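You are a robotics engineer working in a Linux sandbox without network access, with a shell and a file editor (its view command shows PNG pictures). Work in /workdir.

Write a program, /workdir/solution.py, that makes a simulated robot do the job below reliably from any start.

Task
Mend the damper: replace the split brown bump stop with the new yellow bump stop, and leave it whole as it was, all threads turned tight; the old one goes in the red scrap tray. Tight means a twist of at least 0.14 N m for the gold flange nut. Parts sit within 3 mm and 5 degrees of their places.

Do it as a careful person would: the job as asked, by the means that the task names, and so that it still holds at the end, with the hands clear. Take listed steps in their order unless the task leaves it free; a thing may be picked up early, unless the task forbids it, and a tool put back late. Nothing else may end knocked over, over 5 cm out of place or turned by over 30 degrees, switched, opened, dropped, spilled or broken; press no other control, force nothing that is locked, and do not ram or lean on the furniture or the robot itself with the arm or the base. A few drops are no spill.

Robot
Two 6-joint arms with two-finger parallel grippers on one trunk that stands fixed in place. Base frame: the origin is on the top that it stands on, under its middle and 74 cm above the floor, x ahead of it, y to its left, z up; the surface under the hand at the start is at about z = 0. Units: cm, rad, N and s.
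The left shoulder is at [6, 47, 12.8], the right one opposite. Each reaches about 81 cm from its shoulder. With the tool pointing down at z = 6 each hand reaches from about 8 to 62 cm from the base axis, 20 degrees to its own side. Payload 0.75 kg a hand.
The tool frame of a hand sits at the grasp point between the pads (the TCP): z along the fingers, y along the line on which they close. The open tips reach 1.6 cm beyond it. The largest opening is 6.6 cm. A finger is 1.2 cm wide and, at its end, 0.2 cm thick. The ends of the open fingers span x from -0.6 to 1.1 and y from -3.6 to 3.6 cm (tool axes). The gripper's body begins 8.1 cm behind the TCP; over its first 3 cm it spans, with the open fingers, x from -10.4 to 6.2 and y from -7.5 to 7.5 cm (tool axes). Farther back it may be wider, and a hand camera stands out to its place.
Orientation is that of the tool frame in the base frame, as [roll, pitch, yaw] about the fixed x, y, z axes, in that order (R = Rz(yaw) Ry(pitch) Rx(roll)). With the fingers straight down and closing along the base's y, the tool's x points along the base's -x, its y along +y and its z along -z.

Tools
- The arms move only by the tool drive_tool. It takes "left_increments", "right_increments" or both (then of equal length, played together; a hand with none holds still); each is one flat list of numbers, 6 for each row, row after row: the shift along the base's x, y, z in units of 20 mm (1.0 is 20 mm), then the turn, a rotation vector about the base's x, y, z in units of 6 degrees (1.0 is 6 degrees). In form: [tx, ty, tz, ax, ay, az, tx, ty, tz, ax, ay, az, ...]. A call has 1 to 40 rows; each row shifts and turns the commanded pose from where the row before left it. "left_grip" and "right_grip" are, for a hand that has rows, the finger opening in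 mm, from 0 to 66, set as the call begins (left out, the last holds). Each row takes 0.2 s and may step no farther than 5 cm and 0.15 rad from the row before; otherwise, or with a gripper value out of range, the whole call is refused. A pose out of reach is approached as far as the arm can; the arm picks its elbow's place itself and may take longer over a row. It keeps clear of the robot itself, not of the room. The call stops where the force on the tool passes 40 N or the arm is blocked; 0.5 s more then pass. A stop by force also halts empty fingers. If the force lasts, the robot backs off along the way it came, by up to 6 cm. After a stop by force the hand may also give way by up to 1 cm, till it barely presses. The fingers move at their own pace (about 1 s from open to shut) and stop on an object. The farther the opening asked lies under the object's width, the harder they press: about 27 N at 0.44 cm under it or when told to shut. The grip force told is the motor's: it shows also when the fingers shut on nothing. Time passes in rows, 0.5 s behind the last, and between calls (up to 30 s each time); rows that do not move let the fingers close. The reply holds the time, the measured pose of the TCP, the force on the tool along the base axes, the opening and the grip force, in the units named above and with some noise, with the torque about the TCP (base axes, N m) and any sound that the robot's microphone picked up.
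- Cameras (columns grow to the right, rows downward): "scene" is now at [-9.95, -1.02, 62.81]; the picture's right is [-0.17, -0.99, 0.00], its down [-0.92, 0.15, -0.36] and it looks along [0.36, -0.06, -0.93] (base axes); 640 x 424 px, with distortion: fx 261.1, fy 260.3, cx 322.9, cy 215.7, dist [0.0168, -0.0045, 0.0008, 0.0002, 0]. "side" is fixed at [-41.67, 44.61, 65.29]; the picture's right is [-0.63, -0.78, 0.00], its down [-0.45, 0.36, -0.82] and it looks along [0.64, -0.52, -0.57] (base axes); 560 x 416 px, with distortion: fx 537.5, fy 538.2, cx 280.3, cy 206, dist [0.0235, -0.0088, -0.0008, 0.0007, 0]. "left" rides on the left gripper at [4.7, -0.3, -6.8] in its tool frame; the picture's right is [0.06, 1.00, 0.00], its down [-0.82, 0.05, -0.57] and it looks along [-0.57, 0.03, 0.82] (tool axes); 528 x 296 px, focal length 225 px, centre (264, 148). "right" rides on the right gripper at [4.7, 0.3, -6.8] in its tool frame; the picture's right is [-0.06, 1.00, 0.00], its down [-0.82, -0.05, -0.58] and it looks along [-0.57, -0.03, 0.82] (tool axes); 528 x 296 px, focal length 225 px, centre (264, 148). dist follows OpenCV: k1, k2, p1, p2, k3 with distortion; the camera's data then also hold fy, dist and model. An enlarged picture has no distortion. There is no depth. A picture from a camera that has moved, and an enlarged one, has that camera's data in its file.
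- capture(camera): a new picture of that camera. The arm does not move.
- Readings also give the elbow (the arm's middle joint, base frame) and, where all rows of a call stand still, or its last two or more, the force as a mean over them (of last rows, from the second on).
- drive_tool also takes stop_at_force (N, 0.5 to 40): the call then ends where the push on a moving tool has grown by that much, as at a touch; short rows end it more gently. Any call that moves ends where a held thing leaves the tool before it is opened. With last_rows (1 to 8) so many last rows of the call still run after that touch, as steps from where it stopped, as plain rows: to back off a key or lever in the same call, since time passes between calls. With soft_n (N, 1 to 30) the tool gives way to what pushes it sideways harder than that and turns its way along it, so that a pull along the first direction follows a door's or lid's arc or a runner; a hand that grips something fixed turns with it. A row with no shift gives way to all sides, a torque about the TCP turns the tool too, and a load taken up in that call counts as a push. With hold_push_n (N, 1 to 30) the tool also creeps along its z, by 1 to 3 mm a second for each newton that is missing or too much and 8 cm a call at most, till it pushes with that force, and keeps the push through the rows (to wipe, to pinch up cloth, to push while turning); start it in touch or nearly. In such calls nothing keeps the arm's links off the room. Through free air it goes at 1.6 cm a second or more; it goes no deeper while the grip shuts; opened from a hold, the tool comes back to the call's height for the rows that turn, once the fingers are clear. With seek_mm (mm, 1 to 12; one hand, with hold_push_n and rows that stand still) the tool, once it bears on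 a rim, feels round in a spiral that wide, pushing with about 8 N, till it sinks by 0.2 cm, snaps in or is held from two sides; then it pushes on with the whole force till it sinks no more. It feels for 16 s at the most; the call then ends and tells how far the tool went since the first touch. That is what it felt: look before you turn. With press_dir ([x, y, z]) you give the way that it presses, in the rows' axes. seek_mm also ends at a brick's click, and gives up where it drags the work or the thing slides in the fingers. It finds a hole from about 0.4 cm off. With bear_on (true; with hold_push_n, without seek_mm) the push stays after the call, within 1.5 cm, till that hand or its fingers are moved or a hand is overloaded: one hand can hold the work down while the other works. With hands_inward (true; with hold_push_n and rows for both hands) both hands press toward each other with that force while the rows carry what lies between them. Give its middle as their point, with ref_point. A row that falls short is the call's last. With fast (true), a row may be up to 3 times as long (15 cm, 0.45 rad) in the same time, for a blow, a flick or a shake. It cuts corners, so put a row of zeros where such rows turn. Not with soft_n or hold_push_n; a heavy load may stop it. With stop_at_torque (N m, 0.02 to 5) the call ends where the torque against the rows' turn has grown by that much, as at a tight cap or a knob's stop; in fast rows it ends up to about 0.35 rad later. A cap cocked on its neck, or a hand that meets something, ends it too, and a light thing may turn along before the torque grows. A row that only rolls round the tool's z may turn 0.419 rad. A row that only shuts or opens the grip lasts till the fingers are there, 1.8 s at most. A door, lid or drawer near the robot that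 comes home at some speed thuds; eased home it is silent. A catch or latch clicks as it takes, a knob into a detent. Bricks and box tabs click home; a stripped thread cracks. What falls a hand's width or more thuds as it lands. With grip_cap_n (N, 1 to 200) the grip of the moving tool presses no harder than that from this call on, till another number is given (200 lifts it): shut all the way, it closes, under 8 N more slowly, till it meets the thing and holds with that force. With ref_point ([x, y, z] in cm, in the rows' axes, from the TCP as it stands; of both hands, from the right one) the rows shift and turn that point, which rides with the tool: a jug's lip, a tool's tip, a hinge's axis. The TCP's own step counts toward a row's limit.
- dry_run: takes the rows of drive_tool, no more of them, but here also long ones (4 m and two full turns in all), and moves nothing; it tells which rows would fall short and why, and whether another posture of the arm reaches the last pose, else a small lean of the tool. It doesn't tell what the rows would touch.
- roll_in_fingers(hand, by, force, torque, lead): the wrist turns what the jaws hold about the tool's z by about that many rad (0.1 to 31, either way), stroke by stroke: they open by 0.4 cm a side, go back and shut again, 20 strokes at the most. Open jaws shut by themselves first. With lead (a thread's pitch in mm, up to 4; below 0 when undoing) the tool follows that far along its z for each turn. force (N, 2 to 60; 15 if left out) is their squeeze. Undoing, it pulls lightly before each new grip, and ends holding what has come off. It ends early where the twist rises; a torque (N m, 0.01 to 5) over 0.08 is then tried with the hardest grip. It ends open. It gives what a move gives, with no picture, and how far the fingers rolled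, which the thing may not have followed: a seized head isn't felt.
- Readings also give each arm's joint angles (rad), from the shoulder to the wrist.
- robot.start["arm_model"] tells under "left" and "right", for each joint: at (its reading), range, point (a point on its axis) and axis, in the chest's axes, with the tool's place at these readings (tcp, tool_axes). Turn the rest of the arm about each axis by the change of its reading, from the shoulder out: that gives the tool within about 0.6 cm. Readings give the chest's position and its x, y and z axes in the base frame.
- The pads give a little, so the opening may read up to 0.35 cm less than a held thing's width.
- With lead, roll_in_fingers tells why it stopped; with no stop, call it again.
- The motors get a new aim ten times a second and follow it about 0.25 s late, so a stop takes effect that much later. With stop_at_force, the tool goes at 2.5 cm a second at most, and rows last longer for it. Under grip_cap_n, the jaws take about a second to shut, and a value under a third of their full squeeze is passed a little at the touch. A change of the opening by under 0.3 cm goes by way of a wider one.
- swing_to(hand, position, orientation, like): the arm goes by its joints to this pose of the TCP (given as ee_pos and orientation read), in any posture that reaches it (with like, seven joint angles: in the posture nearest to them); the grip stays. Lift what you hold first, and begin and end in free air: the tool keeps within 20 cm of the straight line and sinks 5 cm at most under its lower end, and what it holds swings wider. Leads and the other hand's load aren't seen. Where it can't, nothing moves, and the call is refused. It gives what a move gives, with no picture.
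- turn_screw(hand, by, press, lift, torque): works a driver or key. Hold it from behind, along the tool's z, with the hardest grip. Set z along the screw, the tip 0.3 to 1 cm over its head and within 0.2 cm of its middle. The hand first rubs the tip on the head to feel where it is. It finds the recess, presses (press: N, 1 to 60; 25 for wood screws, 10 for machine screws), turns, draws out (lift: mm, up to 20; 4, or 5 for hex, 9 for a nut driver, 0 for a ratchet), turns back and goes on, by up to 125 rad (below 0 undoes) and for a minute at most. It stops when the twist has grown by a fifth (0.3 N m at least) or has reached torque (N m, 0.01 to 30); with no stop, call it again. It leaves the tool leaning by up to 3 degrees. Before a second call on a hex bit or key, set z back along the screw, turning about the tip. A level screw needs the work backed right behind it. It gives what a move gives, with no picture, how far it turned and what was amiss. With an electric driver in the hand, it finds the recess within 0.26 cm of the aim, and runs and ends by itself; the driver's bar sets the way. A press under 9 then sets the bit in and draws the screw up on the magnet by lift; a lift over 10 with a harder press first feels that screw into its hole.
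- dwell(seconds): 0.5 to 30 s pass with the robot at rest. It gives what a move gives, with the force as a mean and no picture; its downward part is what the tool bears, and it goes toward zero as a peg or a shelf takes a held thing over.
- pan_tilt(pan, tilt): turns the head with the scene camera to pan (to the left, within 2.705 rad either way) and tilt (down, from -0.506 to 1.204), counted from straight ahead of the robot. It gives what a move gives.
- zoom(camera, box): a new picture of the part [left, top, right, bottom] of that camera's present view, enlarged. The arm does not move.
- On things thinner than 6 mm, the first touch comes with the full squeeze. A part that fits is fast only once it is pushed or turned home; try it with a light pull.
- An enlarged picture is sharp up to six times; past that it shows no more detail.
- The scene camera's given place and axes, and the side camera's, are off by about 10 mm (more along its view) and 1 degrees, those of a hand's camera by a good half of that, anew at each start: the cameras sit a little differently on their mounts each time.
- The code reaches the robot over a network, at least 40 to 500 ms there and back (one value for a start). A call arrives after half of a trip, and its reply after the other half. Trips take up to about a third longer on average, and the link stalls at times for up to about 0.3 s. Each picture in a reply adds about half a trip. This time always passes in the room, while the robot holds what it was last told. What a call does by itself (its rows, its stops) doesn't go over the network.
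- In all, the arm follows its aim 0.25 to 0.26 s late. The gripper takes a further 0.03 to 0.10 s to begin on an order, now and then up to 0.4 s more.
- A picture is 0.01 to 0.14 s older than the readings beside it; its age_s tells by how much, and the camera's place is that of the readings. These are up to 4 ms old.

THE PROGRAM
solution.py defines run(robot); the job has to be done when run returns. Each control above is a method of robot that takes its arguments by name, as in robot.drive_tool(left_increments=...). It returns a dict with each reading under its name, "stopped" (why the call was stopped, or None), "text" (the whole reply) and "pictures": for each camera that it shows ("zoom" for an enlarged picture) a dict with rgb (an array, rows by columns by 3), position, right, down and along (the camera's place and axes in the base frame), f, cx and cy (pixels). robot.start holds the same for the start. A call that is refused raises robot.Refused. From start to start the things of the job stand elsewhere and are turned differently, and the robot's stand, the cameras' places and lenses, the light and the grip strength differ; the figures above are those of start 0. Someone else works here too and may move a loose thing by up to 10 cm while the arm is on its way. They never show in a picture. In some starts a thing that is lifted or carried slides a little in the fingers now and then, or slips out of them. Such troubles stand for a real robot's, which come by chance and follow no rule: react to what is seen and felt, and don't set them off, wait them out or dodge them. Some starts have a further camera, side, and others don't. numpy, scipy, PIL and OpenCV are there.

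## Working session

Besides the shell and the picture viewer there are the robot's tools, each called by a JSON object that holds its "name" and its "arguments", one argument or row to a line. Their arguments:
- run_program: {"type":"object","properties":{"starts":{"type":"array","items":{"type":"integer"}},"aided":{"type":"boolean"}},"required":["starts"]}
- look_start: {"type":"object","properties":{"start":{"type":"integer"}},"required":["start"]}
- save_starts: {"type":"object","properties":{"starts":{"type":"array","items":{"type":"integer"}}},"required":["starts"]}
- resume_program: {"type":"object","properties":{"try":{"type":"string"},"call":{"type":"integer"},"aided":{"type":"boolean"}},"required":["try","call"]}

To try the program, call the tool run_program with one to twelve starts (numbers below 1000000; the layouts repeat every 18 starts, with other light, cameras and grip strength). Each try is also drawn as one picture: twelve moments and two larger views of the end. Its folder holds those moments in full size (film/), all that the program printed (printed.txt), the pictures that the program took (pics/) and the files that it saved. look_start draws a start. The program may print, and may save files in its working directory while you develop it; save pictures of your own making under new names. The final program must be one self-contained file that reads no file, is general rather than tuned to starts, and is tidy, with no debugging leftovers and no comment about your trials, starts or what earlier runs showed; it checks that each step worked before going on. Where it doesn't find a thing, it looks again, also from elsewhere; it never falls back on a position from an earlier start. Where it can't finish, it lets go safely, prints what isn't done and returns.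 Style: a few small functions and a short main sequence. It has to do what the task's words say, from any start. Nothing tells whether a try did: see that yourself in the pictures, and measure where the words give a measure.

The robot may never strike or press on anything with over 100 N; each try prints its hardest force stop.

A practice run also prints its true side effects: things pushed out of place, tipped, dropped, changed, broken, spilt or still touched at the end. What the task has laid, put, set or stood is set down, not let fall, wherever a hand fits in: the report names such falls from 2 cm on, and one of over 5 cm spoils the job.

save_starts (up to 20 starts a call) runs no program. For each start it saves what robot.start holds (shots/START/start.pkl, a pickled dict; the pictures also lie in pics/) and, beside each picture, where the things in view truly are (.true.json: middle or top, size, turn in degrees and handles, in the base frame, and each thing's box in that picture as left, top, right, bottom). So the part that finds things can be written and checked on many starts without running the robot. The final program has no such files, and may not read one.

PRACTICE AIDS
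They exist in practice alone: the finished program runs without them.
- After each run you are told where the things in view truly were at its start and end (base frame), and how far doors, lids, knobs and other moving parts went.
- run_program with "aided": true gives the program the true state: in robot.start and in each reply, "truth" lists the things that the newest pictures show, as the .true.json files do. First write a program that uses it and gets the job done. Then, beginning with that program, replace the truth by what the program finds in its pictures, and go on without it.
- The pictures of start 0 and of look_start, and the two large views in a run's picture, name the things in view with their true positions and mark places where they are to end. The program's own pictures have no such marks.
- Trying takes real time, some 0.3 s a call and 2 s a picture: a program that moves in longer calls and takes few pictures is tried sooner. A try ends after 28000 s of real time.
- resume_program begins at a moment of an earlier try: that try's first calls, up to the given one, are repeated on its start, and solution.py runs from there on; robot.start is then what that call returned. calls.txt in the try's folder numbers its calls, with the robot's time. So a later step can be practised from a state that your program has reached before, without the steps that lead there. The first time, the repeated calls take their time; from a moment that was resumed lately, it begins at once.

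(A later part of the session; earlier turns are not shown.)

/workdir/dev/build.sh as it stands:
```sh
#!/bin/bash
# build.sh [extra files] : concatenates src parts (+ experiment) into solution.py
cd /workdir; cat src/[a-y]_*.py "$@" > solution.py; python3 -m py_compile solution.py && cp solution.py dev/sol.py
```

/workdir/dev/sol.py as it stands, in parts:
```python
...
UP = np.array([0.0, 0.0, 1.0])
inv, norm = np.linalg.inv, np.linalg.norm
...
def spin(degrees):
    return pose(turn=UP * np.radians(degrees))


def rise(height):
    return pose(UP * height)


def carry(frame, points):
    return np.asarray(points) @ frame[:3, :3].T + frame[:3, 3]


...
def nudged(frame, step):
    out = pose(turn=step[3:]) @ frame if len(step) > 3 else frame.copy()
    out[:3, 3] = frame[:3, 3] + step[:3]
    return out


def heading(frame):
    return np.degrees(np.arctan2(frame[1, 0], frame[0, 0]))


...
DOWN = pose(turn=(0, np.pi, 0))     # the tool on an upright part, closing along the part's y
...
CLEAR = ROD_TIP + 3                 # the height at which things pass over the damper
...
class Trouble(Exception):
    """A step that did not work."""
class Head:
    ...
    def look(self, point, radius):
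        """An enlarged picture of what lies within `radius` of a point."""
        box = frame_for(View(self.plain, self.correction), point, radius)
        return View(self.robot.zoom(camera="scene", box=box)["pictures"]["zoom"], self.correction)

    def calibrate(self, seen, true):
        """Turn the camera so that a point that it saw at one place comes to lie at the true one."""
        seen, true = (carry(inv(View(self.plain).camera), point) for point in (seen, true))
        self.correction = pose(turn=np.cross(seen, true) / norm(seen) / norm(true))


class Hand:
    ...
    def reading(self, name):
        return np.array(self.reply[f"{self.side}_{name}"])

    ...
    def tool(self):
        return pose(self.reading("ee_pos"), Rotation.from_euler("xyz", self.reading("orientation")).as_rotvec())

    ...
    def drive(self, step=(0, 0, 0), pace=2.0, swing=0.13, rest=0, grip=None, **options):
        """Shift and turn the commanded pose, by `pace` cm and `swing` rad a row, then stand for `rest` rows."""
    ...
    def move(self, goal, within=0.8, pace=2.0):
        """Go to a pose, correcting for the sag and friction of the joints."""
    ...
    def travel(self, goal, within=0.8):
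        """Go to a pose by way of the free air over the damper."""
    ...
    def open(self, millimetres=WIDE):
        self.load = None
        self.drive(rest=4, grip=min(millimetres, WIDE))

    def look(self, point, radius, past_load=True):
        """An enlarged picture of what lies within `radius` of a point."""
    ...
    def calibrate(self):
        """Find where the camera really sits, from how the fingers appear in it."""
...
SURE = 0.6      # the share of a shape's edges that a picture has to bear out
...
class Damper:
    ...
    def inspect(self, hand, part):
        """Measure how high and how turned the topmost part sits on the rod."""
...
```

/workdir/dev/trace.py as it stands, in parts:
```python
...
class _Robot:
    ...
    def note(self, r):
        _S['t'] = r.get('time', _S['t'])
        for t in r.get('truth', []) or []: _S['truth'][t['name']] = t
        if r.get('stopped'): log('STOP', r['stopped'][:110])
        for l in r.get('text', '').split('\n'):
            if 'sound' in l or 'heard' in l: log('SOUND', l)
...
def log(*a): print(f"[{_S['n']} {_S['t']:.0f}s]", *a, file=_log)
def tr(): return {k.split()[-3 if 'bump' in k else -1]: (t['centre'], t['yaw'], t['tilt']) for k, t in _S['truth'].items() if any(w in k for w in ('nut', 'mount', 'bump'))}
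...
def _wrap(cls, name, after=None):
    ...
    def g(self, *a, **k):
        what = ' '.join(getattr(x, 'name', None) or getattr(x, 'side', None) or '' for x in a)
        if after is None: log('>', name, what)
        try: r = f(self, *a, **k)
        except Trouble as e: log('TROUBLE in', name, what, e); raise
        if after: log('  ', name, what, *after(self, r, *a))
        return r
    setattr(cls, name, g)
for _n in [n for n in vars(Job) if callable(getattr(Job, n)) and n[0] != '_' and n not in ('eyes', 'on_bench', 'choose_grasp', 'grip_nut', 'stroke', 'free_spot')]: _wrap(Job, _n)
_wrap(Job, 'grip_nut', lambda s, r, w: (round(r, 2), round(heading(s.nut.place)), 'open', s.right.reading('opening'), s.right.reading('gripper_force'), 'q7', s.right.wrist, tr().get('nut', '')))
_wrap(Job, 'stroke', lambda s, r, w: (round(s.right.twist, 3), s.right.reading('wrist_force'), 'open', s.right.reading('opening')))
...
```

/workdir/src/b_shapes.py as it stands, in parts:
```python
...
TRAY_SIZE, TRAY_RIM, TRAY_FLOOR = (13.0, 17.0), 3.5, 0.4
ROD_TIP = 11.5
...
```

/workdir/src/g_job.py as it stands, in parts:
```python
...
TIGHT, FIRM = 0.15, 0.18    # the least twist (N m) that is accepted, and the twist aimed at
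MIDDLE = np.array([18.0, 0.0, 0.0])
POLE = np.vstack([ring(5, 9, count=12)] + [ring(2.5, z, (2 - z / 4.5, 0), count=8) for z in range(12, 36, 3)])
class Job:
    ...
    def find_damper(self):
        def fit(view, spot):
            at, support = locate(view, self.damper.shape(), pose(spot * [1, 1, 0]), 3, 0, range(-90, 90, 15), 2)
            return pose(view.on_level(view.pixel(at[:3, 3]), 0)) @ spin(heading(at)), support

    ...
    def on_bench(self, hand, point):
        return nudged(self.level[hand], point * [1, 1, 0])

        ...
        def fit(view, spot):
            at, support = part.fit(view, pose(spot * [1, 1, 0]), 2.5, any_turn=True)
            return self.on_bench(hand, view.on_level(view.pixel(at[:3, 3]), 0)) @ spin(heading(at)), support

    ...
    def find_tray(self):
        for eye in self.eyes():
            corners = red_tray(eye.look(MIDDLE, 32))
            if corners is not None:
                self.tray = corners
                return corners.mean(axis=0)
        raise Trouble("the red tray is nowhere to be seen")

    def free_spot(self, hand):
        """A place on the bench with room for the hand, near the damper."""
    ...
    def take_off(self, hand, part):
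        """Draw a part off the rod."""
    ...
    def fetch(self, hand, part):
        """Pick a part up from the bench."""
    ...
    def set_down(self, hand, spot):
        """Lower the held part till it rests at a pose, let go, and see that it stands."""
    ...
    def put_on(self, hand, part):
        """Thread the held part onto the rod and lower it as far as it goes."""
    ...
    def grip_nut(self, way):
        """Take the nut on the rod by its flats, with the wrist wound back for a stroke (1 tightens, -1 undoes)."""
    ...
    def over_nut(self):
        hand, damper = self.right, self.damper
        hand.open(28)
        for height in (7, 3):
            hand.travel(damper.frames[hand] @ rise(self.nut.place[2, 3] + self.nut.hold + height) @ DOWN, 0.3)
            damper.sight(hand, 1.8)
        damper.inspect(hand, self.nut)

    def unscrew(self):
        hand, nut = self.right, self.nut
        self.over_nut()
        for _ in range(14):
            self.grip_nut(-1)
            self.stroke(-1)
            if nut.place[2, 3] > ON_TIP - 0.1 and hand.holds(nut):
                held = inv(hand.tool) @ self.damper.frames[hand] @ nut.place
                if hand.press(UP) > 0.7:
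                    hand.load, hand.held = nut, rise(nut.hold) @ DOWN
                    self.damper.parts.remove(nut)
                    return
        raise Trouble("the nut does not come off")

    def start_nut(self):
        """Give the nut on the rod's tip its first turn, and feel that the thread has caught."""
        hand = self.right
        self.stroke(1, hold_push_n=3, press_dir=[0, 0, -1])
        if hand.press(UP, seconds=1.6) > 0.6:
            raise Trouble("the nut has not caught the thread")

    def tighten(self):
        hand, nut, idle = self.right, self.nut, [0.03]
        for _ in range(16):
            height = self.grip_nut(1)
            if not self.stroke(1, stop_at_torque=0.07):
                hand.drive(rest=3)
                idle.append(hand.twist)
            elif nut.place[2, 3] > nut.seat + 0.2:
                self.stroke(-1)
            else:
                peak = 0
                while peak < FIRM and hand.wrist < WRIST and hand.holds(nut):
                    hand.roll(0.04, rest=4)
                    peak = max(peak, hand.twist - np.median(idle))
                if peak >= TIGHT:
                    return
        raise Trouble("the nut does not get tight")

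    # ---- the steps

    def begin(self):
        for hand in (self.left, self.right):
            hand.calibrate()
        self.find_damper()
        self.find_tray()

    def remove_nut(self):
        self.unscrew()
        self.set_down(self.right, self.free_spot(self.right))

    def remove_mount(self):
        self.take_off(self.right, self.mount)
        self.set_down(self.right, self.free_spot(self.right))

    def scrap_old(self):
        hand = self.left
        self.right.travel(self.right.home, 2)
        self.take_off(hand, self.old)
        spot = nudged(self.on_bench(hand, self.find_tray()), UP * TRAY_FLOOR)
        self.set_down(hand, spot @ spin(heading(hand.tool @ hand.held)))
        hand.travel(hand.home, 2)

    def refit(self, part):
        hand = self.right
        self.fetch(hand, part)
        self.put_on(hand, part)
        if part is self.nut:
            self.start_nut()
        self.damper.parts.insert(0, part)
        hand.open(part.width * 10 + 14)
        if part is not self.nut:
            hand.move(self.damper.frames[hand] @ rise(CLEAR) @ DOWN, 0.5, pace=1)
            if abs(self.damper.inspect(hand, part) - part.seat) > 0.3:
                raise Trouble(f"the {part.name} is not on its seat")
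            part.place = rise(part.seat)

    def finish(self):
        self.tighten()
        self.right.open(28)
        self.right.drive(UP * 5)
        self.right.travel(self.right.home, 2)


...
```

```bash
cd /workdir && ls runs/019_start3 | tr '\n' ' ' | head -c 1500; echo; cat runs/019_start3/printed.txt; cut -c1-200 runs/019_start3/trace.txt | head -300
```

```text
calls.txt film film.png fit_001.jpg fit_002.jpg fit_003.jpg fit_004.jpg fit_005.jpg fit_006.jpg fit_007.jpg fit_008.jpg fit_009.jpg fit_010.jpg fit_011.jpg fit_012.jpg fit_013.jpg fit_014.jpg fit_015.jpg fit_016.jpg fit_017.jpg fit_018.jpg fit_019.jpg fit_020.jpg fit_021.jpg fit_022.jpg fit_023.jpg fit_024.jpg fit_025.jpg fit_026.jpg fit_027.jpg fit_028.jpg fit_029.jpg fit_030.jpg fit_031.jpg fit_032.jpg fit_033.jpg fit_034.jpg fit_035.jpg fit_036.jpg fit_037.jpg fit_038.jpg fit_039.jpg fit_040.jpg fit_041.jpg fit_042.jpg fit_043.jpg fit_044.jpg fit_045.jpg fit_046.jpg fit_047.jpg fit_048.jpg pics printed.txt solution.py trace.txt 
TROUBLE the yellow stop is not where it should be 165
[0 0s] > begin 
[2 3s]    fit1 <lamb 1.00 [ 0.6  -0.37  0.04  0.02 -0.16 -0.1 ]
[4 5s]    fit2 <lamb 1.00 [ 0.43  0.05 -0.98 -0.07 -0.1   0.19]
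[4 5s] > find_damper 
[4 5s] > search      
[6 5s]    fit3 <lamb 0.96 [ 1.21  0.37  1.12  0.1  -1.29  0.06]
[6 5s] > meet_damper right 
[9 11s]    fit4 <lamb 1.00 [-2.16 -0.95  0.14 -0.24  0.53  0.59]
[9 11s]    fit5 <lamb 1.00 [-0.21 -0.03  0.01 -0.2   1.25  0.01]
[12 13s]    fit6 <lamb 0.99 [-0.02  0.03 -0.04  0.04  0.02 -0.02]
[12 13s]    fit7 <lamb 0.99 [ 0.    0.    0.    0.02 -0.   -0.  ]
[12 13s] > find_tray 
[13 13s] > remove_nut 
[13 13s] > unscrew 
[13 13s] > over_nut 
[16 17s]    fit8 <lamb 1.00 [ 0.11  0.    0.   -0.02 -0.03 -0.16]
[19 20s]    fit9 <lamb 0.97 [ 0.15  0.07 -0.02  0.05 -0.01 -0.23]
[20 20s]    fit10 <lamb 0.98 [-0.01 -0.   -0.    0.02  0.02  0.04]
[20 20s]    fit11 nut_s 0.98 [-0.07  0.01  0.22 -0.01  0.01  0.02]
[20 20s]    inspect right nut 10.44 0.0
[30 30s]    fit12 <lamb 0.96 [ 0.19  0.03  0.03  0.02 -0.03 -0.35]
[30 30s]    fit13 nut_s 0.94 [-0.02  0.07  0.1   0.02  0.    0.29]
[30 30s]    inspect right nut 10.42 0.3
[32 32s]    fit14 <lamb 0.93 [-0.01  0.01  0.03  0.05 -0.03  0.07]
[32 32s]    fit15 nut_s 0.93 [-0.    0.07  0.12 -0.01  0.01 -0.31]
[32 32s]    inspect right nut 10.41 -0.0
[33 34s]    grip_nut  10.41 0 open 1.6 33.0 q7 2.197 
[34 38s]    stroke  0.012 [-4.6 -8.9 -0.7] open 1.6
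[40 46s]    fit16 <lamb 0.96 [-0.02 -0.01 -0.02 -0.09  0.04  0.05]
[40 46s]    fit17 nut_s 0.91 [0.01 0.07 0.12 0.03 0.02 0.51]
[40 46s]    inspect right nut 10.55 -68.0
[41 49s]    grip_nut  10.55 -68 open 1.6 33.3 q7 2.363 
[42 52s]    stroke  -0.027 [-1.2 -4.6  0.8] open 1.6
[47 60s]    fit18 <lamb 0.95 [ 0.   -0.   -0.03  0.03 -0.01 -0.05]
[47 60s]    fit19 nut_s 0.85 [-0.    0.1   0.17 -0.02  0.01 -1.26]
[47 60s]    inspect right nut 10.67 -128.1
[48 62s]    grip_nut  10.67 -128 open 1.6 32.9 q7 2.325 
[49 66s]    stroke  -0.057 [-0.6 -0.5  3.7] open 1.6
[54 73s]    fit20 <lamb 0.94 [ 0.    0.04  0.03  0.08 -0.03  0.16]
[54 73s]    fit21 nut_s 0.91 [0.01 0.07 0.12 0.04 0.02 0.3 ]
[54 73s]    inspect right nut 10.79 171.1
[55 75s]    grip_nut  10.79 171 open 1.6 33.1 q7 2.374 
[56 79s]    stroke  0.026 [-1.  -3.4  0.4] open 1.6
[61 86s]    fit22 <lamb 0.95 [-0.02 -0.05 -0.01 -0.08  0.   -0.05]
[61 86s]    fit23 nut_s 0.93 [ 0.01  0.05  0.08  0.    0.01 -0.85]
[61 86s]    inspect right nut 10.91 112.1
[62 89s]    grip_nut  10.91 112 open 1.6 33.4 q7 2.332 
[63 92s]    stroke  -0.028 [-0.2  0.2  2.3] open 1.6
[66 98s]    fit24 <lamb 0.94 [ 0.01  0.03 -0.01  0.   -0.    0.05]
[66 98s]    fit25 nut_s 0.92 [ 0.02  0.04  0.06  0.03  0.02 -0.04]
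[66 98s]    inspect right nut 11.04 51.1
[67 100s]    grip_nut  11.04 51 open 1.6 33.1 q7 2.36 
[68 104s]    stroke  -0.008 [-1.3 -2.9  6.2] open 1.6
[72 110s]    fit26 <lamb 0.95 [-0.01 -0.01  0.    0.01  0.03 -0.07]
[72 110s]    fit27 nut_s 0.90 [ 0.02  0.03  0.05  0.01  0.02 -0.51]
[72 110s]    inspect right nut 11.17 -8.2
[73 113s]    grip_nut  11.17 -8 open 1.6 32.5 q7 2.353 
[74 116s]    stroke  -0.017 [-2.2 -6.5  8. ] open 1.6
[75 119s]    press  0.02 z 13.3 [-0.7  0.1 -6.9]
[85 132s]    fit28 <lamb 0.94 [-0.01  0.01 -0.    0.01  0.02  0.04]
[85 132s]    fit29 nut_s 0.95 [0.02 0.04 0.06 0.03 0.02 0.06]
[85 132s]    inspect right nut 11.29 -67.7
[86 134s]    grip_nut  11.29 -68 open 1.6 33.2 q7 2.337 
[87 138s]    stroke  -0.013 [ 0.   1.4 -0.6] open 1.6
[88 140s]    press  2.49 z 16.08 [-0.1  0.3 -2.4]
[89 140s]    free_spot right [ 16.5  -20.25   0.12]
[89 140s] > set_down right 
[93 148s]    fit30 nut_s 1.00 [ 0.18  0.   -0.07 -0.05  0.21 -0.62]
[93 148s]    check_load  [ 0.18  0.   -2.01 -0.03  0.21 -0.62]
[94 151s]    press  2.05 z 3.65 [0.5 0.6 2.5] [ -6.29 -14.79   1.25   0.66  -0.23  -1.13]
[95 154s]    press  1.6 z 2.05 [-0.7 -4.3 16.8] [ -6.21 -14.72  -0.35   0.89  -0.35  -1.24]
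[96 156s]    press  0.0 z 2.05 [ 0.5 -0.5  3.2] [ -6.24 -14.77  -0.35   0.77  -0.23  -1.25]
[99 160s]    fit31 nut_s 0.95 [-0.25 -0.05  0.07 -0.45  0.25  0.18]
[99 160s] > remove_mount 
[99 160s] > take_off right mount
[99 160s]    choose_grasp right mount  [23.16 -5.49 10.71 -0.3   1.76  0.14]
[103 166s]    fit32 <lamb 0.96 [-0.29 -0.07 -0.03 -0.05  0.01  0.35]
[105 168s]    fit33 <lamb 0.95 [ 0.1   0.02  0.01  0.03 -0.02 -0.15]
[107 170s]    fit34 <lamb 0.96 [ 0.16 -0.01  0.01 -0.1  -0.02 -0.21]
[109 174s]    close_on mount  4.75 32.6 [ 0.07 -0.01 -2.49  0.31 -0.27  0.04]
[111 177s]    free_spot right [  9.   -15.75   0.12]
[111 177s] > set_down right 
[116 183s]    fit35 mount 1.00 [ 0.08 -0.01  0.01  0.07 -0.28  0.  ]
[116 183s]    check_load  [ 0.15 -0.02 -2.48  0.37 -0.55  0.04]
[117 186s]    press  1.98 z 3.59 [ 0.   0.2 -0.1] [-13.89 -10.28   0.51   0.06  -0.17   0.12]
[118 189s]    press  1.02 z 2.57 [-0.5  1.2  1. ] [-13.87 -10.23  -0.51   0.29  -0.17   0.12]
[119 192s]    press  0.0 z 2.57 [1.3 0.7 5.7] [-13.87 -10.24  -0.51   0.29  -0.17   0.12]
[122 196s]    fit36 mount 1.00 [-0.2  -0.08  0.01 -0.6  -0.2   0.14]
[122 196s] > scrap_old 
[124 201s] > take_off left brown stop
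[124 201s]    choose_grasp left brown stop  [ 22.72  -5.59   6.5   -3.87  -9.49 -44.25]
[124 201s] > meet_damper left 
[127 206s]    fit37 <lamb 0.81 [ 1.23  1.15 -0.21  1.22 -1.78 -2.33]
[127 206s]    fit38 <lamb 0.84 [ 0.08  0.03 -0.01  0.24 -1.01  0.06]
[130 208s]    fit39 <lamb 0.85 [-0.01  0.03  0.03  0.06  0.02  0.19]
[130 208s]    fit40 <lamb 0.85 [-0.    0.    0.    0.02  0.01  0.01]
[132 211s]    fit41 <lamb 0.84 [ 0.01  0.    0.01  0.08  0.03 -0.03]
[135 214s]    fit42 <lamb 0.89 [-0.32 -0.25 -0.03  0.    0.02 -0.46]
[138 217s]    fit43 <lamb 0.93 [-0.1  -0.11 -0.03  0.24  0.2  -0.11]
[142 222s]    close_on brown stop  4.35 33.4 [-0.87  0.07 -4.48  4.07  9.51 44.88]
[143 228s] > find_tray 
[144 228s] > set_down left 
[149 235s]    fit44 stop_ 0.89 [-0.03 -0.05  0.06 -0.28 -0.01 -0.01]
[149 235s]    check_load  [-0.84  0.01 -4.41  3.81  9.38 44.9 ]
[150 238s]    press  1.81 z 5.67 [ 0.2 -0.9  2.3] [-0.85 22.72  0.7  -0.91 -0.31 -0.41]
[151 241s]    press  0.85 z 4.82 [0.2 0.4 3.4] [-0.79 22.64 -0.15 -1.11 -0.51 -0.39]
[152 244s]    press  0.0 z 4.82 [0.1 1.1 4.7] [-0.79 22.63 -0.15 -1.11 -0.51 -0.39]
[155 247s]    fit45 stop_ 0.92 [0.09 0.18 0.06 0.92 0.8  0.06]
[157 251s] > refit yellow stop
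[157 251s] > fetch right yellow stop
[157 251s] > find right yellow stop
[157 251s] > search      
[159 251s]    fit46 stop_ 0.95 [-0.25  0.45  0.73 -0.92  0.05  0.  ]
[160 253s]    choose_grasp right yellow stop  [  3.29 -25.05   4.82  -0.39   1.79   0.01]
[163 257s]    fit47 stop_ 0.99 [ 0.34  0.01  0.05 -0.3   0.11  0.01]
[163 257s]    choose_grasp right yellow stop  [  3.64 -25.01   4.87  -0.69   1.9    0.01]
[165 259s]    fit48 stop_ 0.07 [-0.69 -0.92  0.69  0.03 -0.03 -0.  ]
[165 259s] TROUBLE in fetch right yellow stop the yellow stop is not where it should be
[165 259s] TROUBLE in refit yellow stop the yellow stop is not where it should be
```

```bash
cd /workdir && python3 - <<'E'
import re
p='src/g_job.py'; s=open(p).read()
i=s.index("    # ---- the steps")
s=s[:i]+'''    # ---- the steps

    def pick(self, hand, part):
        """Get a part into a hand, from wherever it is."""
        if hand.load is part:
            return
        if part not in self.damper.parts:
            self.fetch(hand, part)
        elif part is self.nut:
            self.unscrew()
        else:
            self.take_off(hand, part)

    def begin(self):
        for hand in (self.left, self.right):
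            hand.calibrate()
        self.find_damper()
        self.find_tray()

    def park(self, part):
        self.pick(self.right, part)
        self.set_down(self.right, self.free_spot(self.right))

    def scrap(self, part):
        hand = self.left
        self.right.travel(self.right.home, 2)
        self.pick(hand, part)
        spot = nudged(self.on_bench(hand, self.find_tray()), UP * TRAY_FLOOR)
        self.set_down(hand, spot @ spin(heading(hand.tool @ hand.held)))
        hand.travel(hand.home, 2)

    def refit(self, part):
        hand = self.right
        if part in self.damper.parts and (part is self.nut or abs(part.place[2, 3] - part.seat) < 0.3):
            return
        self.pick(hand, part)
        self.put_on(hand, part)
        if part is self.nut:
            self.start_nut()
        self.damper.parts.insert(0, part)
        hand.open(part.width * 10 + 14)
        if part is not self.nut:
            hand.move(self.damper.frames[hand] @ rise(CLEAR) @ DOWN, 0.5, pace=1)
            if abs(self.damper.inspect(hand, part) - part.seat) > 0.3:
                raise Trouble(f"the {part.name} is not on its seat")
            part.place = rise(part.seat)

    def fasten(self, nut):
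        self.refit(nut)
        if self.right.tool[2, 3] > CLEAR + 1:
            self.over_nut()
        self.tighten()
        self.draw_back(self.right)
        self.right.travel(self.right.home, 2)

    def draw_back(self, hand):
        if not hand.load:
            hand.open(hand.reading("opening") * 10 + 14)
        hand.drive(UP * max(CLEAR + 4 - hand.tool[2, 3], 0), pace=1, soft_n=3)

    def recover(self, part):
        """After a trouble: draw the hands back, and see whether the part is on the rod or has to be looked for."""
        hand, damper = self.right, self.damper
        for each in (self.left, hand):
            self.draw_back(each)
        if self.left.load or hand.load or part is None:
            return
        self.left.travel(self.left.home, 2)
        hand.open()
        part.at = None
        damper.parts = [other for other in damper.parts if other is not part]
        hand.travel(damper.frames[hand] @ rise(20) @ DOWN, 0.5)
        view = hand.look(carry(damper.frames[hand], UP * 7), 8)
        for height in np.arange(part.seat, ROD_TIP, 1.5):
            at, support = part.fit(view, damper.frames[hand] @ rise(height), 1.5, any_turn=True)
            place = inv(damper.frames[hand]) @ at
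            if support > SURE and norm(place[:2, 3]) < 1:
                part.place = rise(place[2, 3]) @ spin(heading(place))
                damper.parts.insert(0, part)
                damper.inspect(hand, part)
                return

    def attempt(self, step, part=None):
        for tried in range(TRIES):
            try:
                if tried:
                    self.recover(part)
                return step(part) if part else step()
            except Trouble as trouble:
                print(f"{trouble}")
        raise Trouble(f"{step.__name__} failed")


def run(robot):
    job = Job(robot)
    job.attempt(job.begin)
    for step, part in ((job.park, job.nut), (job.park, job.mount), (job.scrap, job.old),
                       (job.refit, job.new), (job.refit, job.mount), (job.fasten, job.nut)):
        job.attempt(step, part)
'''
s=s.replace("MIDDLE = np.array","TRIES = 3\nMIDDLE = np.array")
s=s.replace("                held = inv(hand.tool) @ self.damper.frames[hand] @ nut.place\n","")
s=s.replace("            height = self.grip_nut(1)\n","            self.grip_nut(1)\n")
open(p,'w').write(s)
p='dev/trace.py'; s=open(p).read()
s=s.replace("        if r.get('stopped'): log('STOP', r['stopped'][:110])","        if r.get('stopped'): log('STOP', r['stopped'][:110], r['left_ee_pos'], r['right_ee_pos'])")
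s=s.replace("except Trouble as e: log('TROUBLE in', name, what, e); raise","except Trouble as e: log('TROUBLE in', name, what, e); raise")
s=s.replace("_wrap(Job, 'grip_nut'","_wrap(Job, 'recover', lambda s, r, p: ([q.name for q in s.damper.parts], tr()))\n_wrap(Job, 'grip_nut'").replace("'stroke', 'free_spot')]","'stroke', 'free_spot', 'recover', 'attempt')]")
s=s.replace("        if after: log('  ', name, what, *after(self, r, *a))\n        return r\n","        if after: log('  ', name, what, *after(self, r, *a))\n        return r\n    g.__name__ = name\n")
open(p,'w').write(s)
E
dev/build.sh dev/trace.py && echo built
```

```text
built
```

{"name": "run_program", "arguments": {
  "starts": [0,1,2,3,4,5,6,7,8,9,10,11],
  "aided": true
}}

```text
start 0: the program ran to its end; ended at 562 s after 387 calls; force stops 0; side effects: none; picture: runs/020_start0/film.png
truly, at the start (base frame, cm): yellow bump stop middle [25.5, -19.5, 2.8], turned -28.0 degrees; top mount middle [18.0, 0.0, 9.2], turned -90.0 degrees; gold flange nut middle [18.0, 0.0, 10.9], turned -90.0 degrees; split brown bump stop middle [18.0, 0.0, 4.6], turned -90.0 degrees; scrap top [19.5, 24.0, 0.4], turned -90.0 degrees; leaflet middle [45.5, -11.2, 13.3], turned -74.0 degrees; red scrap tray middle [19.5, 24.0, 1.8], turned -90.0 degrees
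truly, at the end (base frame, cm): yellow bump stop middle [18.0, 0.0, 4.6], turned -30.0 degrees; top mount middle [18.0, -0.1, 9.2], turned -90.0 degrees; gold flange nut middle [18.0, 0.0, 10.9], turned 140.0 degrees; split brown bump stop middle [19.8, 25.8, 3.2], turned -91.0 degrees; scrap top [19.5, 24.0, 0.4], turned -90.0 degrees; red scrap tray middle [19.5, 24.0, 1.8], turned -90.0 degrees; leaflet middle [45.5, -11.2, 13.3], turned -74.0 degrees; carton of spacers middle [50.5, 52.0, 2.1], turned -83.0 degrees
the mount is not where it should be

start 1: the program ran to its end; ended at 664 s after 482 calls; force stops 0; side effects: none; picture: runs/020_start1/film.png
truly, at the start (base frame, cm): yellow bump stop middle [16.5, -20.5, 2.8], turned -179.0 degrees; top mount middle [18.0, -10.0, 9.2], turned -90.0 degrees; gold flange nut middle [18.0, -10.0, 10.9], turned -90.0 degrees; split brown bump stop middle [18.0, -10.0, 4.6], turned -90.0 degrees; scrap top [19.5, 14.0, 0.4], turned -90.0 degrees; carton of spacers middle [50.5, 42.0, 2.1], turned -83.0 degrees; leaflet middle [38.6, -1.2, 13.3], turned -89.0 degrees; carton of gaiters middle [59.0, 44.0, 1.5], turned -87.0 degrees; carton of bushes middle [59.5, 33.0, 1.8], turned -92.0 degrees
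truly, at the end (base frame, cm): yellow bump stop middle [18.0, -10.0, 4.6], turned -165.0 degrees; top mount middle [18.0, -10.1, 9.2], turned -90.0 degrees; gold flange nut middle [18.0, -10.0, 10.9], turned -166.0 degrees; split brown bump stop middle [19.5, 16.1, 3.2], turned -89.0 degrees; scrap top [19.6, 13.9, 0.4], turned -90.0 degrees; red scrap tray middle [19.6, 13.9, 1.8], turned -90.0 degrees; leaflet middle [38.6, -1.2, 13.3], turned -89.0 degrees; carton of spacers middle [50.5, 42.0, 2.1], turned -83.0 degrees
the yellow stop is not where it should be
the yellow stop is not on its seat

start 2: the program ran to its end; ended at 529 s after 351 calls; force stops 0; side effects: none; picture: runs/020_start2/film.png
truly, at the start (base frame, cm): yellow bump stop middle [27.3, -6.1, 2.8], turned 126.0 degrees; top mount middle [18.0, -10.0, 9.2], turned -90.0 degrees; gold flange nut middle [18.0, -10.0, 10.9], turned -90.0 degrees; split brown bump stop middle [18.0, -10.0, 4.6], turned -90.0 degrees; scrap top [19.5, 14.0, 0.4], turned -90.0 degrees; leaflet middle [50.0, -8.7, 13.3], turned -88.0 degrees; red scrap tray middle [19.5, 14.0, 1.8], turned -90.0 degrees; carton of bushes middle [59.5, 33.0, 1.8], turned -92.0 degrees; carton of spacers middle [50.5, 42.0, 2.1], turned -83.0 degrees
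truly, at the end (base frame, cm): yellow bump stop middle [18.0, -10.0, 4.6], turned 124.0 degrees; top mount middle [18.0, -10.0, 9.2], turned -90.0 degrees; gold flange nut middle [18.0, -10.0, 10.9], turned 17.0 degrees; split brown bump stop middle [18.2, 11.2, 3.2], turned -90.0 degrees; scrap top [19.6, 13.8, 0.4], turned -90.0 degrees; red scrap tray middle [19.6, 13.8, 1.8], turned -90.0 degrees; leaflet middle [50.0, -8.7, 13.3], turned -88.0 degrees; carton of spacers middle [50.5, 42.0, 2.1], turned -83.0 degrees; carton of bushes middle [59.5, 33.0, 1.8], turned -92.0 degrees
the left hand was stopped in row 12 (left hand): the arm was blocked (upper arm on something outside); the commanded pose is now the measured one

start 3: the program ran to its end; ended at 549 s after 368 calls; force stops 0; side effects: none; picture: runs/020_start3/film.png
truly, at the start (base frame, cm): yellow bump stop middle [3.7, -24.2, 2.8], turned -179.0 degrees; top mount middle [23.0, -5.0, 9.2], turned -90.0 degrees; gold flange nut middle [23.0, -5.0, 10.9], turned -90.0 degrees; split brown bump stop middle [23.0, -5.0, 4.6], turned -90.0 degrees; scrap top [24.5, 19.0, 0.4], turned -90.0 degrees; red scrap tray middle [24.5, 19.0, 1.8], turned -90.0 degrees; leaflet middle [55.7, -0.2, 13.3], turned -83.0 degrees
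truly, at the end (base frame, cm): yellow bump stop middle [23.0, -5.0, 4.6], turned 180.0 degrees; top mount middle [23.0, -5.1, 9.2], turned -90.0 degrees; gold flange nut middle [23.0, -5.0, 10.9], turned 128.0 degrees; split brown bump stop middle [23.1, 17.9, 3.2], turned -89.0 degrees; scrap top [24.5, 18.9, 0.4], turned -90.0 degrees; red scrap tray middle [24.5, 18.9, 1.8], turned -90.0 degrees

start 4: the program ran to its end; ended at 398 s after 216 calls; force stops 1, the hardest at 61 N; side effects: none; picture: runs/020_start4/film.png
truly, at the start (base frame, cm): yellow bump stop middle [0.1, -13.2, 2.8], turned -63.0 degrees; top mount middle [18.0, -10.0, 9.2], turned -90.0 degrees; gold flange nut middle [18.0, -10.0, 10.9], turned -90.0 degrees; split brown bump stop middle [18.0, -10.0, 4.6], turned -90.0 degrees; scrap top [19.5, 14.0, 0.4], turned -90.0 degrees; carton of spacers middle [50.5, 42.0, 2.1], turned -83.0 degrees; leaflet middle [52.2, -6.8, 13.3], turned -91.0 degrees; carton of gaiters middle [59.0, 44.0, 1.5], turned -87.0 degrees; carton of bushes middle [59.5, 33.0, 1.8], turned -92.0 degrees
truly, at the end (base frame, cm): yellow bump stop middle [-6.7, -12.9, 2.2], turned -95.0 degrees; top mount middle [23.2, -32.2, 1.2], turned -88.0 degrees; gold flange nut middle [13.6, -26.2, 0.6], turned -89.0 degrees; split brown bump stop middle [19.9, 13.4, 3.2], turned -90.0 degrees; scrap top [19.6, 13.9, 0.4], turned -90.0 degrees; red scrap tray middle [19.6, 13.9, 1.8], turned -90.0 degrees; leaflet middle [52.2, -6.8, 13.3], turned -91.0 degrees; carton of spacers middle [50.5, 42.0, 2.1], turned -83.0 degrees; carton of bushes middle [59.5, 33.0, 1.8], turned -92.0 degrees
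the yellow stop is not where it should be
the right hand was stopped in row 3 (right hand): the force on the tool passed its limit at 61 N (the readings are from after the stop); the commanded pose is now the measured one
the yellow stop is not where it should be
TROUBLE refit failed 216

start 5: the program ran to its end; ended at 513 s after 344 calls; force stops 0; side effects: none; picture: runs/020_start5/film.png
truly, at the start (base frame, cm): yellow bump stop middle [23.3, 4.6, 2.8], turned -135.0 degrees; top mount middle [23.0, -5.0, 9.2], turned -90.0 degrees; gold flange nut middle [23.0, -5.0, 10.9], turned -90.0 degrees; split brown bump stop middle [23.0, -5.0, 4.6], turned -90.0 degrees; scrap top [24.5, 19.0, 0.4], turned -90.0 degrees; red scrap tray middle [24.5, 19.0, 1.8], turned -90.0 degrees; leaflet middle [54.3, 5.7, 13.3], turned -73.0 degrees
truly, at the end (base frame, cm): yellow bump stop middle [23.0, -5.0, 4.6], turned 134.0 degrees; top mount middle [23.0, -5.0, 9.2], turned -90.0 degrees; gold flange nut middle [23.0, -5.0, 10.9], turned -165.0 degrees; split brown bump stop middle [23.4, 19.3, 3.2], turned -90.0 degrees; scrap top [24.6, 18.9, 0.4], turned -90.0 degrees; red scrap tray middle [24.6, 18.9, 1.8], turned -90.0 degrees; leaflet middle [54.3, 5.7, 13.3], turned -73.0 degrees; carton of spacers middle [55.5, 47.0, 2.1], turned -83.0 degrees

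start 6: the program ran to its end; ended at 670 s after 381 calls; force stops 0; side effects: none; picture: runs/020_start6/film.png
truly, at the start (base frame, cm): yellow bump stop middle [26.8, -18.0, 2.8], turned -48.0 degrees; top mount middle [23.0, -10.0, 9.2], turned -90.0 degrees; gold flange nut middle [23.0, -10.0, 10.9], turned -90.0 degrees; split brown bump stop middle [23.0, -10.0, 4.6], turned -90.0 degrees; scrap top [24.5, 14.0, 0.4], turned -90.0 degrees; red scrap tray middle [24.5, 14.0, 1.8], turned -90.0 degrees; leaflet middle [49.1, -1.8, 13.3], turned -100.0 degrees
truly, at the end (base frame, cm): yellow bump stop middle [23.0, -10.0, 4.6], turned 14.0 degrees; top mount middle [23.0, -10.1, 9.2], turned -91.0 degrees; gold flange nut middle [23.0, -10.0, 10.9], turned -171.0 degrees; split brown bump stop middle [24.4, 14.4, 3.2], turned -90.0 degrees; scrap top [24.6, 13.8, 0.4], turned -90.0 degrees; red scrap tray middle [24.6, 13.8, 1.8], turned -90.0 degrees; leaflet middle [49.1, -1.8, 13.3], turned -100.0 degrees; carton of spacers middle [55.5, 42.0, 2.1], turned -83.0 degrees

start 7: the program ran to its end; ended at 403 s after 222 calls; force stops 1, the hardest at 47 N; side effects: none; picture: runs/020_start7/film.png
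truly, at the start (base frame, cm): yellow bump stop middle [8.3, -9.6, 2.8], turned 75.0 degrees; top mount middle [18.0, -5.0, 9.2], turned -90.0 degrees; gold flange nut middle [18.0, -5.0, 10.9], turned -90.0 degrees; split brown bump stop middle [18.0, -5.0, 4.6], turned -90.0 degrees; scrap top [19.5, 19.0, 0.4], turned -90.0 degrees; leaflet middle [46.2, 7.5, 13.3], turned -90.0 degrees; red scrap tray middle [19.5, 19.0, 1.8], turned -90.0 degrees
truly, at the end (base frame, cm): yellow bump stop middle [9.7, -0.7, 2.2], turned 51.0 degrees; top mount middle [5.7, -21.1, 1.2], turned -90.0 degrees; gold flange nut middle [16.1, -21.1, 0.6], turned -90.0 degrees; split brown bump stop middle [19.2, 18.8, 3.2], turned -91.0 degrees; scrap top [19.5, 19.0, 0.4], turned -90.0 degrees; red scrap tray middle [19.5, 19.0, 1.8], turned -90.0 degrees; leaflet middle [46.2, 7.5, 13.3], turned -90.0 degrees; carton of spacers middle [50.5, 47.0, 2.1], turned -83.0 degrees
the yellow stop is not where it should be
the yellow stop is nowhere to be seen
the right hand was stopped in row 1 (right hand): the force on the tool passed its limit at 47 N (the readings are from after the stop); the commanded pose is now the measured one
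TROUBLE refit failed 222

start 8: the program ran to its end; ended at 608 s after 366 calls; force stops 0; side effects: none; picture: runs/020_start8/film.png
truly, at the start (base frame, cm): yellow bump stop middle [26.0, -14.4, 2.8], turned 147.0 degrees; top mount middle [23.0, -5.0, 9.2], turned -90.0 degrees; gold flange nut middle [23.0, -5.0, 10.9], turned -90.0 degrees; split brown bump stop middle [23.0, -5.0, 4.6], turned -90.0 degrees; scrap top [24.5, 19.0, 0.4], turned -90.0 degrees; leaflet middle [44.7, -2.7, 13.3], turned -93.0 degrees; red scrap tray middle [24.5, 19.0, 1.8], turned -90.0 degrees
truly, at the end (base frame, cm): yellow bump stop middle [23.0, -5.0, 4.6], turned 138.0 degrees; top mount middle [23.0, -5.0, 9.2], turned -89.0 degrees; gold flange nut middle [23.0, -5.0, 10.9], turned 124.0 degrees; split brown bump stop middle [23.8, 19.6, 3.2], turned -90.0 degrees; scrap top [24.5, 19.0, 0.4], turned -90.0 degrees; red scrap tray middle [24.5, 19.0, 1.8], turned -90.0 degrees; leaflet middle [44.7, -2.7, 13.3], turned -93.0 degrees

start 9: the program ran to its end; ended at 603 s after 400 calls; force stops 0; side effects: none; picture: runs/020_start9/film.png
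truly, at the start (base frame, cm): yellow bump stop middle [23.4, -17.3, 2.8], turned 62.0 degrees; top mount middle [18.0, -10.0, 9.2], turned -90.0 degrees; gold flange nut middle [18.0, -10.0, 10.9], turned -90.0 degrees; split brown bump stop middle [18.0, -10.0, 4.6], turned -90.0 degrees; scrap top [19.5, 14.0, 0.4], turned -90.0 degrees; leaflet middle [47.0, -5.9, 13.3], turned -98.0 degrees; red scrap tray middle [19.5, 14.0, 1.8], turned -90.0 degrees; carton of split pins middle [59.0, -52.0, 1.5], turned -94.0 degrees
truly, at the end (base frame, cm): yellow bump stop middle [18.0, -10.0, 4.6], turned 56.0 degrees; top mount middle [18.0, -10.0, 9.2], turned -90.0 degrees; gold flange nut middle [18.0, -10.0, 10.9], turned -167.0 degrees; split brown bump stop middle [16.5, 12.9, 3.2], turned -92.0 degrees; scrap top [19.6, 13.8, 0.4], turned -90.0 degrees; red scrap tray middle [19.6, 13.8, 1.8], turned -90.0 degrees; leaflet middle [47.0, -5.9, 13.3], turned -98.0 degrees; carton of spacers middle [50.5, 42.0, 2.1], turned -83.0 degrees; carton of bushes middle [59.5, 33.0, 1.8], turned -92.0 degrees
the left hand was stopped in row 3 (left hand): the arm was blocked (upper arm on something outside); the commanded pose is now the measured one
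the mount slipped out of the fingers

start 10: the program ran to its end; ended at 642 s after 453 calls; force stops 0; side effects: none; picture: runs/020_start10/film.png
truly, at the start (base frame, cm): yellow bump stop middle [10.4, -15.0, 2.8], turned 145.0 degrees; top mount middle [23.0, -10.0, 9.2], turned -90.0 degrees; gold flange nut middle [23.0, -10.0, 10.9], turned -90.0 degrees; split brown bump stop middle [23.0, -10.0, 4.6], turned -90.0 degrees; scrap top [24.5, 14.0, 0.4], turned -90.0 degrees; red scrap tray middle [24.5, 14.0, 1.8], turned -90.0 degrees; leaflet middle [48.4, 0.3, 13.3], turned -92.0 degrees
truly, at the end (base frame, cm): yellow bump stop middle [23.0, -10.0, 4.6], turned 137.0 degrees; top mount middle [23.0, -10.0, 9.2], turned -93.0 degrees; gold flange nut middle [23.0, -10.0, 10.9], turned 131.0 degrees; split brown bump stop middle [21.9, 11.6, 3.2], turned -92.0 degrees; scrap top [24.6, 13.8, 0.4], turned -90.0 degrees; red scrap tray middle [24.6, 13.8, 1.8], turned -90.0 degrees; leaflet middle [48.4, 0.3, 13.3], turned -92.0 degrees; carton of spacers middle [55.5, 42.0, 2.1], turned -83.0 degrees
the left hand was stopped in row 10 (left hand): the arm was blocked (upper arm on something outside); the commanded pose is now the measured one
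the left hand was stopped in row 1 (left hand): the arm was blocked (upper arm on something outside); the commanded pose is now the measured one
the yellow stop is not on its seat
the mount is not where it should be

start 11: the program ran to its end; ended at 460 s after 275 calls; force stops 0; side effects: none; picture: runs/020_start11/film.png
truly, at the start (base frame, cm): yellow bump stop middle [30.7, -11.2, 2.8], turned 124.0 degrees; top mount middle [23.0, 0.0, 9.2], turned -90.0 degrees; gold flange nut middle [23.0, 0.0, 10.9], turned -90.0 degrees; split brown bump stop middle [23.0, 0.0, 4.6], turned -90.0 degrees; scrap top [24.5, 24.0, 0.4], turned -90.0 degrees; red scrap tray middle [24.5, 24.0, 1.8], turned -90.0 degrees; leaflet middle [50.3, -4.1, 13.3], turned -93.0 degrees
truly, at the end (base frame, cm): yellow bump stop middle [23.0, 0.0, 4.6], turned 122.0 degrees; top mount middle [23.0, 0.0, 9.2], turned -89.0 degrees; gold flange nut middle [3.9, -13.5, 0.6], turned -91.0 degrees; split brown bump stop middle [23.7, 24.3, 3.2], turned -90.0 degrees; scrap top [24.5, 24.0, 0.4], turned -90.0 degrees; red scrap tray middle [24.5, 24.0, 1.8], turned -90.0 degrees; leaflet middle [50.3, -4.1, 13.3], turned -93.0 degrees
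the nut is not where it should be
the nut is not where it should be
the nut is not where it should be
TROUBLE fasten failed 275
```

```bash
cd /workdir && for s in 2 9 10; do echo "== $s"; grep -n -B14 -A8 "STOP.*blocked" runs/020_start$s/trace.txt | cut -c1-230; done
```

```text
== 2
1-[0 0s] > begin 
2:[1 3s] STOP stopped in row 12 (left hand): the arm was blocked (upper arm on something outside); the commanded pose is now [22.35, 29.72, 26.08] [31.42, -16.1, 26.86]
3-[1 3s] TROUBLE in begin  the left hand was stopped in row 12 (left hand): the arm was blocked (upper arm on something outside); the commanded pose is now the measured one
4-[1 3s] > draw_back left
5-[3 6s] > draw_back right
6-[5 8s]    recover  ['nut', 'mount', 'brown stop'] {'yellow': ([27.3, -6.1, 2.8], 126.0, 0), 'mount': ([18.0, -10.0, 9.2], -90.0, 0), 'nut': ([18.0, -10.0, 10.9], -90.0, 0), 'brown': ([18.0, -10.0, 4.6], -90.0, 0)}
7-[5 8s] > begin 
8-[6 8s]    fit1 <lamb 1.00 [-0.43  0.34  0.06  0.07  0.05 -0.41]
9-[8 11s]    fit2 <lamb 1.00 [-0.98  0.52  0.3  -0.35 -0.02  0.59]
10-[8 11s] > find_damper 
== 9
83-[118 186s]    free_spot right [ 14.5  -26.5    0.34]
84-[118 186s] > set_down right 
85-[122 191s]    fit35 mount 1.00 [ 0.21 -0.08 -0.04 -0.31 -0.15 -0.89]
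86-[122 191s]    check_load  [ 0.12 -0.03 -2.55  0.06 -0.41 -0.83]
87-[123 195s]    press  1.56 z 4.74 [-0.3  0.  -0.1] [ -0.45 -17.76   2.66   0.14  -0.06   3.27]
88-[124 197s]    press  1.47 z 3.27 [-0.1 -0.8  0.1] [ -0.3  -17.81   1.2    0.15  -0.06   3.16]
89-[125 200s]    press  0.58 z 2.69 [ 0.2  1.7 -0.5] [ -0.29 -17.86   0.62   0.26   0.     3.16]
90-[126 203s]    press  0.02 z 2.67 [-1.6 -3.2 12.6] [ -0.27 -17.85   0.6    0.25  -0.05   3.33]
91-[129 206s]    fit36 mount 1.00 [-0.37  0.27  0.2   0.33 -0.75  0.51]
92-[129 206s] > scrap brown stop
93-[131 210s] > pick left brown stop
94-[131 210s] > take_off left brown stop
95-[131 210s]    choose_grasp left brown stop  [ 15.88  -9.19   6.5   -5.63 -19.47 -31.93]
96-[131 210s] > meet_damper left 
97:[132 212s] STOP stopped in row 3 (left hand): the arm was blocked (upper arm on something outside); the commanded pose is now  [22.31, 29.42, 25.97] [22.02, -29.9, 26.38]
98-[132 212s] TROUBLE in meet_damper left  the left hand was stopped in row 3 (left hand): the arm was blocked (upper arm on something outside); the commanded pose is now the measured one
99-[132 212s] TROUBLE in take_off left brown stop the left hand was stopped in row 3 (left hand): the arm was blocked (upper arm on something outside); the commanded pose is now the measured one
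100-[132 212s] TROUBLE in pick left brown stop the left hand was stopped in row 3 (left hand): the arm was blocked (upper arm on something outside); the commanded pose is now the measured one
101-[132 212s] TROUBLE in scrap brown stop the left hand was stopped in row 3 (left hand): the arm was blocked (upper arm on something outside); the commanded pose is now the measured one
102-[132 212s] > draw_back left
103-[134 214s] > draw_back right
104-[139 222s]    fit37 stop_ 0.80 [-0.66  0.37  0.14 -0.2  -0.02  0.01]
105-[140 222s]    fit38 <lamb 0.88 [-0.7   0.42 -0.02  0.27  0.3   1.03]
== 10
103-[147 221s]    fit41 <lamb 0.60 [-0.07  0.24  0.27  0.03 -0.24  0.78]
104-[147 221s]    fit42 <lamb 0.63 [-0.01  0.04  0.07  0.   -0.31  0.66]
105-[149 223s]    fit43 <lamb 0.85 [ 0.18 -0.17 -0.32 -0.03  0.35 -0.64]
106-[151 226s]    fit44 <lamb 0.90 [-0.5  -0.46 -0.12  0.24  0.16 -0.59]
107-[154 229s]    fit45 <lamb 0.90 [-0.24 -0.29  0.03  0.    0.04 -0.22]
108-[158 234s]    close_on brown stop  4.36 32.7 [-1.59  0.17 -4.46  7.7  19.03 44.86]
109-[159 239s] > find_tray 
110-[160 239s] > set_down left 
111-[165 246s]    fit46 stop_ 0.71 [-0.1  -0.18  0.07 -0.27 -0.2  -0.04]
112-[165 246s]    check_load  [-1.5  -0.01 -4.39  7.53 18.73 44.89]
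113-[166 250s]    press  2.4 z 5.46 [ 0.5 -0.2  0.3] [-2.31 21.89 -0.25 -0.47 -0.68  0.53]
114-[167 252s]    press  0.64 z 4.82 [ 0.9 -0.9  3.2] [-2.25 21.67 -0.88 -0.98 -1.01  0.33]
115-[168 255s]    press  0.0 z 4.82 [1.  0.4 4.3] [-2.25 21.68 -0.88 -0.97 -1.    0.44]
116-[171 258s]    fit47 stop_ 0.87 [0.28 0.21 0.03 0.44 0.58 0.07]
117:[173 263s] STOP stopped in row 10 (left hand): the arm was blocked (upper arm on something outside); the commanded pose is now [22.38, 28.57, 25.21] [22.13, -29.99, 26.61]
118-[173 263s] TROUBLE in scrap brown stop the left hand was stopped in row 10 (left hand): the arm was blocked (upper arm on something outside); the commanded pose is now the measured one
119-[173 263s] > draw_back left
120-[175 266s] > draw_back right
121-[180 273s]    fit48 stop_ 0.56 [-0.48  0.38 -2.58  0.04  0.14  0.  ]
122-[180 273s]    fit49 stop_ 0.56 [-0.55  0.42 -4.02  0.05  0.15  0.  ]
123-[180 273s]    fit50 stop_ 0.49 [-1.55 -0.59 -1.07 -0.07 -0.03  0.  ]
124-[180 273s]    fit51 stop_ 0.43 [-0.87  0.53  0.01  0.05 -0.   -0.  ]
125-[180 273s]    fit52 stop_ 0.44 [-0.95  0.56 -1.45  0.09 -0.03 -0.01]
--
129-[180 273s] > scrap brown stop
130-[181 277s] > pick left brown stop
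131-[181 277s] > fetch left brown stop
132-[181 277s] > find left brown stop
133-[181 277s] > search      
134-[183 277s]    fit55 stop_ 0.90 [-0.13 -0.14 -2.02 -0.49 -0.24  0.  ]
135-[184 279s]    choose_grasp left brown stop  [20.74 11.18  4.62  3.66 -5.19 15.16]
136-[187 283s]    fit56 stop_ 0.94 [3.01 2.28 0.69 0.41 0.53 0.07]
137-[187 283s]    choose_grasp left brown stop  [23.79 13.43  5.3   4.71 -4.12  0.21]
138-[189 285s]    fit57 stop_ 0.78 [-0.72 -0.15 -0.36 -0.07  1.17  0.09]
139-[191 287s]    fit58 stop_ 0.88 [-0.16 -0.26 -0.    0.08 -0.19 -0.01]
140-[197 294s]    close_on brown stop  4.48 33.0 [-0.01 -0.01 -4.59 -0.08  0.16 -0.21]
141-[197 294s] > find_tray 
142-[201 299s] > set_down left 
143:[202 300s] STOP stopped in row 1 (left hand): the arm was blocked (upper arm on something outside); the commanded pose is now  [22.31, 29.16, 25.78] [21.97, -29.48, 26.07]
144-[202 300s] TROUBLE in set_down left  the left hand was stopped in row 1 (left hand): the arm was blocked (upper arm on something outside); the commanded pose is now the measured one
145-[202 300s] TROUBLE in scrap brown stop the left hand was stopped in row 1 (left hand): the arm was blocked (upper arm on something outside); the commanded pose is now the measured one
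146-[202 300s] > draw_back left
147-[203 301s] > draw_back right
148-[205 304s]    recover brown stop [] {'yellow': ([10.4, -15.0, 2.8], 145.0, 0), 'mount': ([29.2, -33.6, 1.2], -83.0, 0), 'nut': ([20.7, -26.4, 0.6], -83.0, 0), 'brown': ([21.1, 28.1, 24.1], -93.0, 6)}
149-[205 304s] > scrap brown stop
150-[205 304s] > pick left brown stop
151-[205 304s] > find_tray 
152-[206 304s] > set_down left 
153-[209 308s]    fit59 stop_ 0.91 [-0.04 -0.06  0.01  0.2  -0.09  0.01]
154-[209 308s]    check_load  [-0.05 -0.07 -4.58  0.11  0.07 -0.21]
155-[210 311s]    press  2.3 z 6.0 [ 0.1 -1.   1.3] [-2.02 21.77  0.34 -0.44 -0.99  1.  ]
156-[211 314s]    press  1.14 z 4.86 [-0.5  0.7  7.2] [-1.99 21.57 -0.79 -0.72 -1.16  1.01]
157-[212 316s]    press  -0.01 z 4.87 [0.3 0.7 5.6] [-1.99 21.58 -0.78 -0.72 -1.16  1.01]
158-[215 320s]    fit60 stop_ 0.83 [0.33 0.2  0.03 0.04 0.69 0.05]
159-[217 324s] > refit yellow stop
160-[217 324s] > pick right yellow stop
161-[217 324s] > fetch right yellow stop
162-[217 324s] > find right yellow stop
163-[217 324s] > search      
164-[219 324s]    fit61 stop_ 0.95 [-0.16  0.   -1.45 -0.92 -0.82 -0.  ]
165:[220 326s] STOP stopped in row 3 (left hand): the arm was blocked (upper arm on something outside); the commanded pose is now  [22.29, 29.17, 26.14] [21.99, -29.49, 26.03]
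166-[220 326s]    choose_grasp right yellow stop  [ 10.13 -15.01   5.05   2.05   2.88  14.96]
167-[224 331s]    fit62 stop_ 1.00 [-0.79 -0.07  0.05 -0.26  0.25  0.02]
168-[224 331s]    choose_grasp right yellow stop  [  9.36 -15.06   5.1    1.38   3.37  -0.02]
169-[226 332s]    fit63 stop_ 0.90 [ 0.35 -0.21 -0.1  -0.38 -0.11  0.02]
170-[228 334s]    fit64 stop_ 0.86 [ 0.31 -0.02 -0.04 -0.29 -0.7   0.  ]
171-[230 338s]    close_on yellow stop  4.36 32.5 [ 0.04  0.05 -4.58 -0.    0.03 -0.09]
172-[230 338s] > put_on right yellow stop
173-[233 342s]    fit65 stop_ 0.76 [ 0.13  0.03  0.01  0.55 -0.34 -0.04]
```

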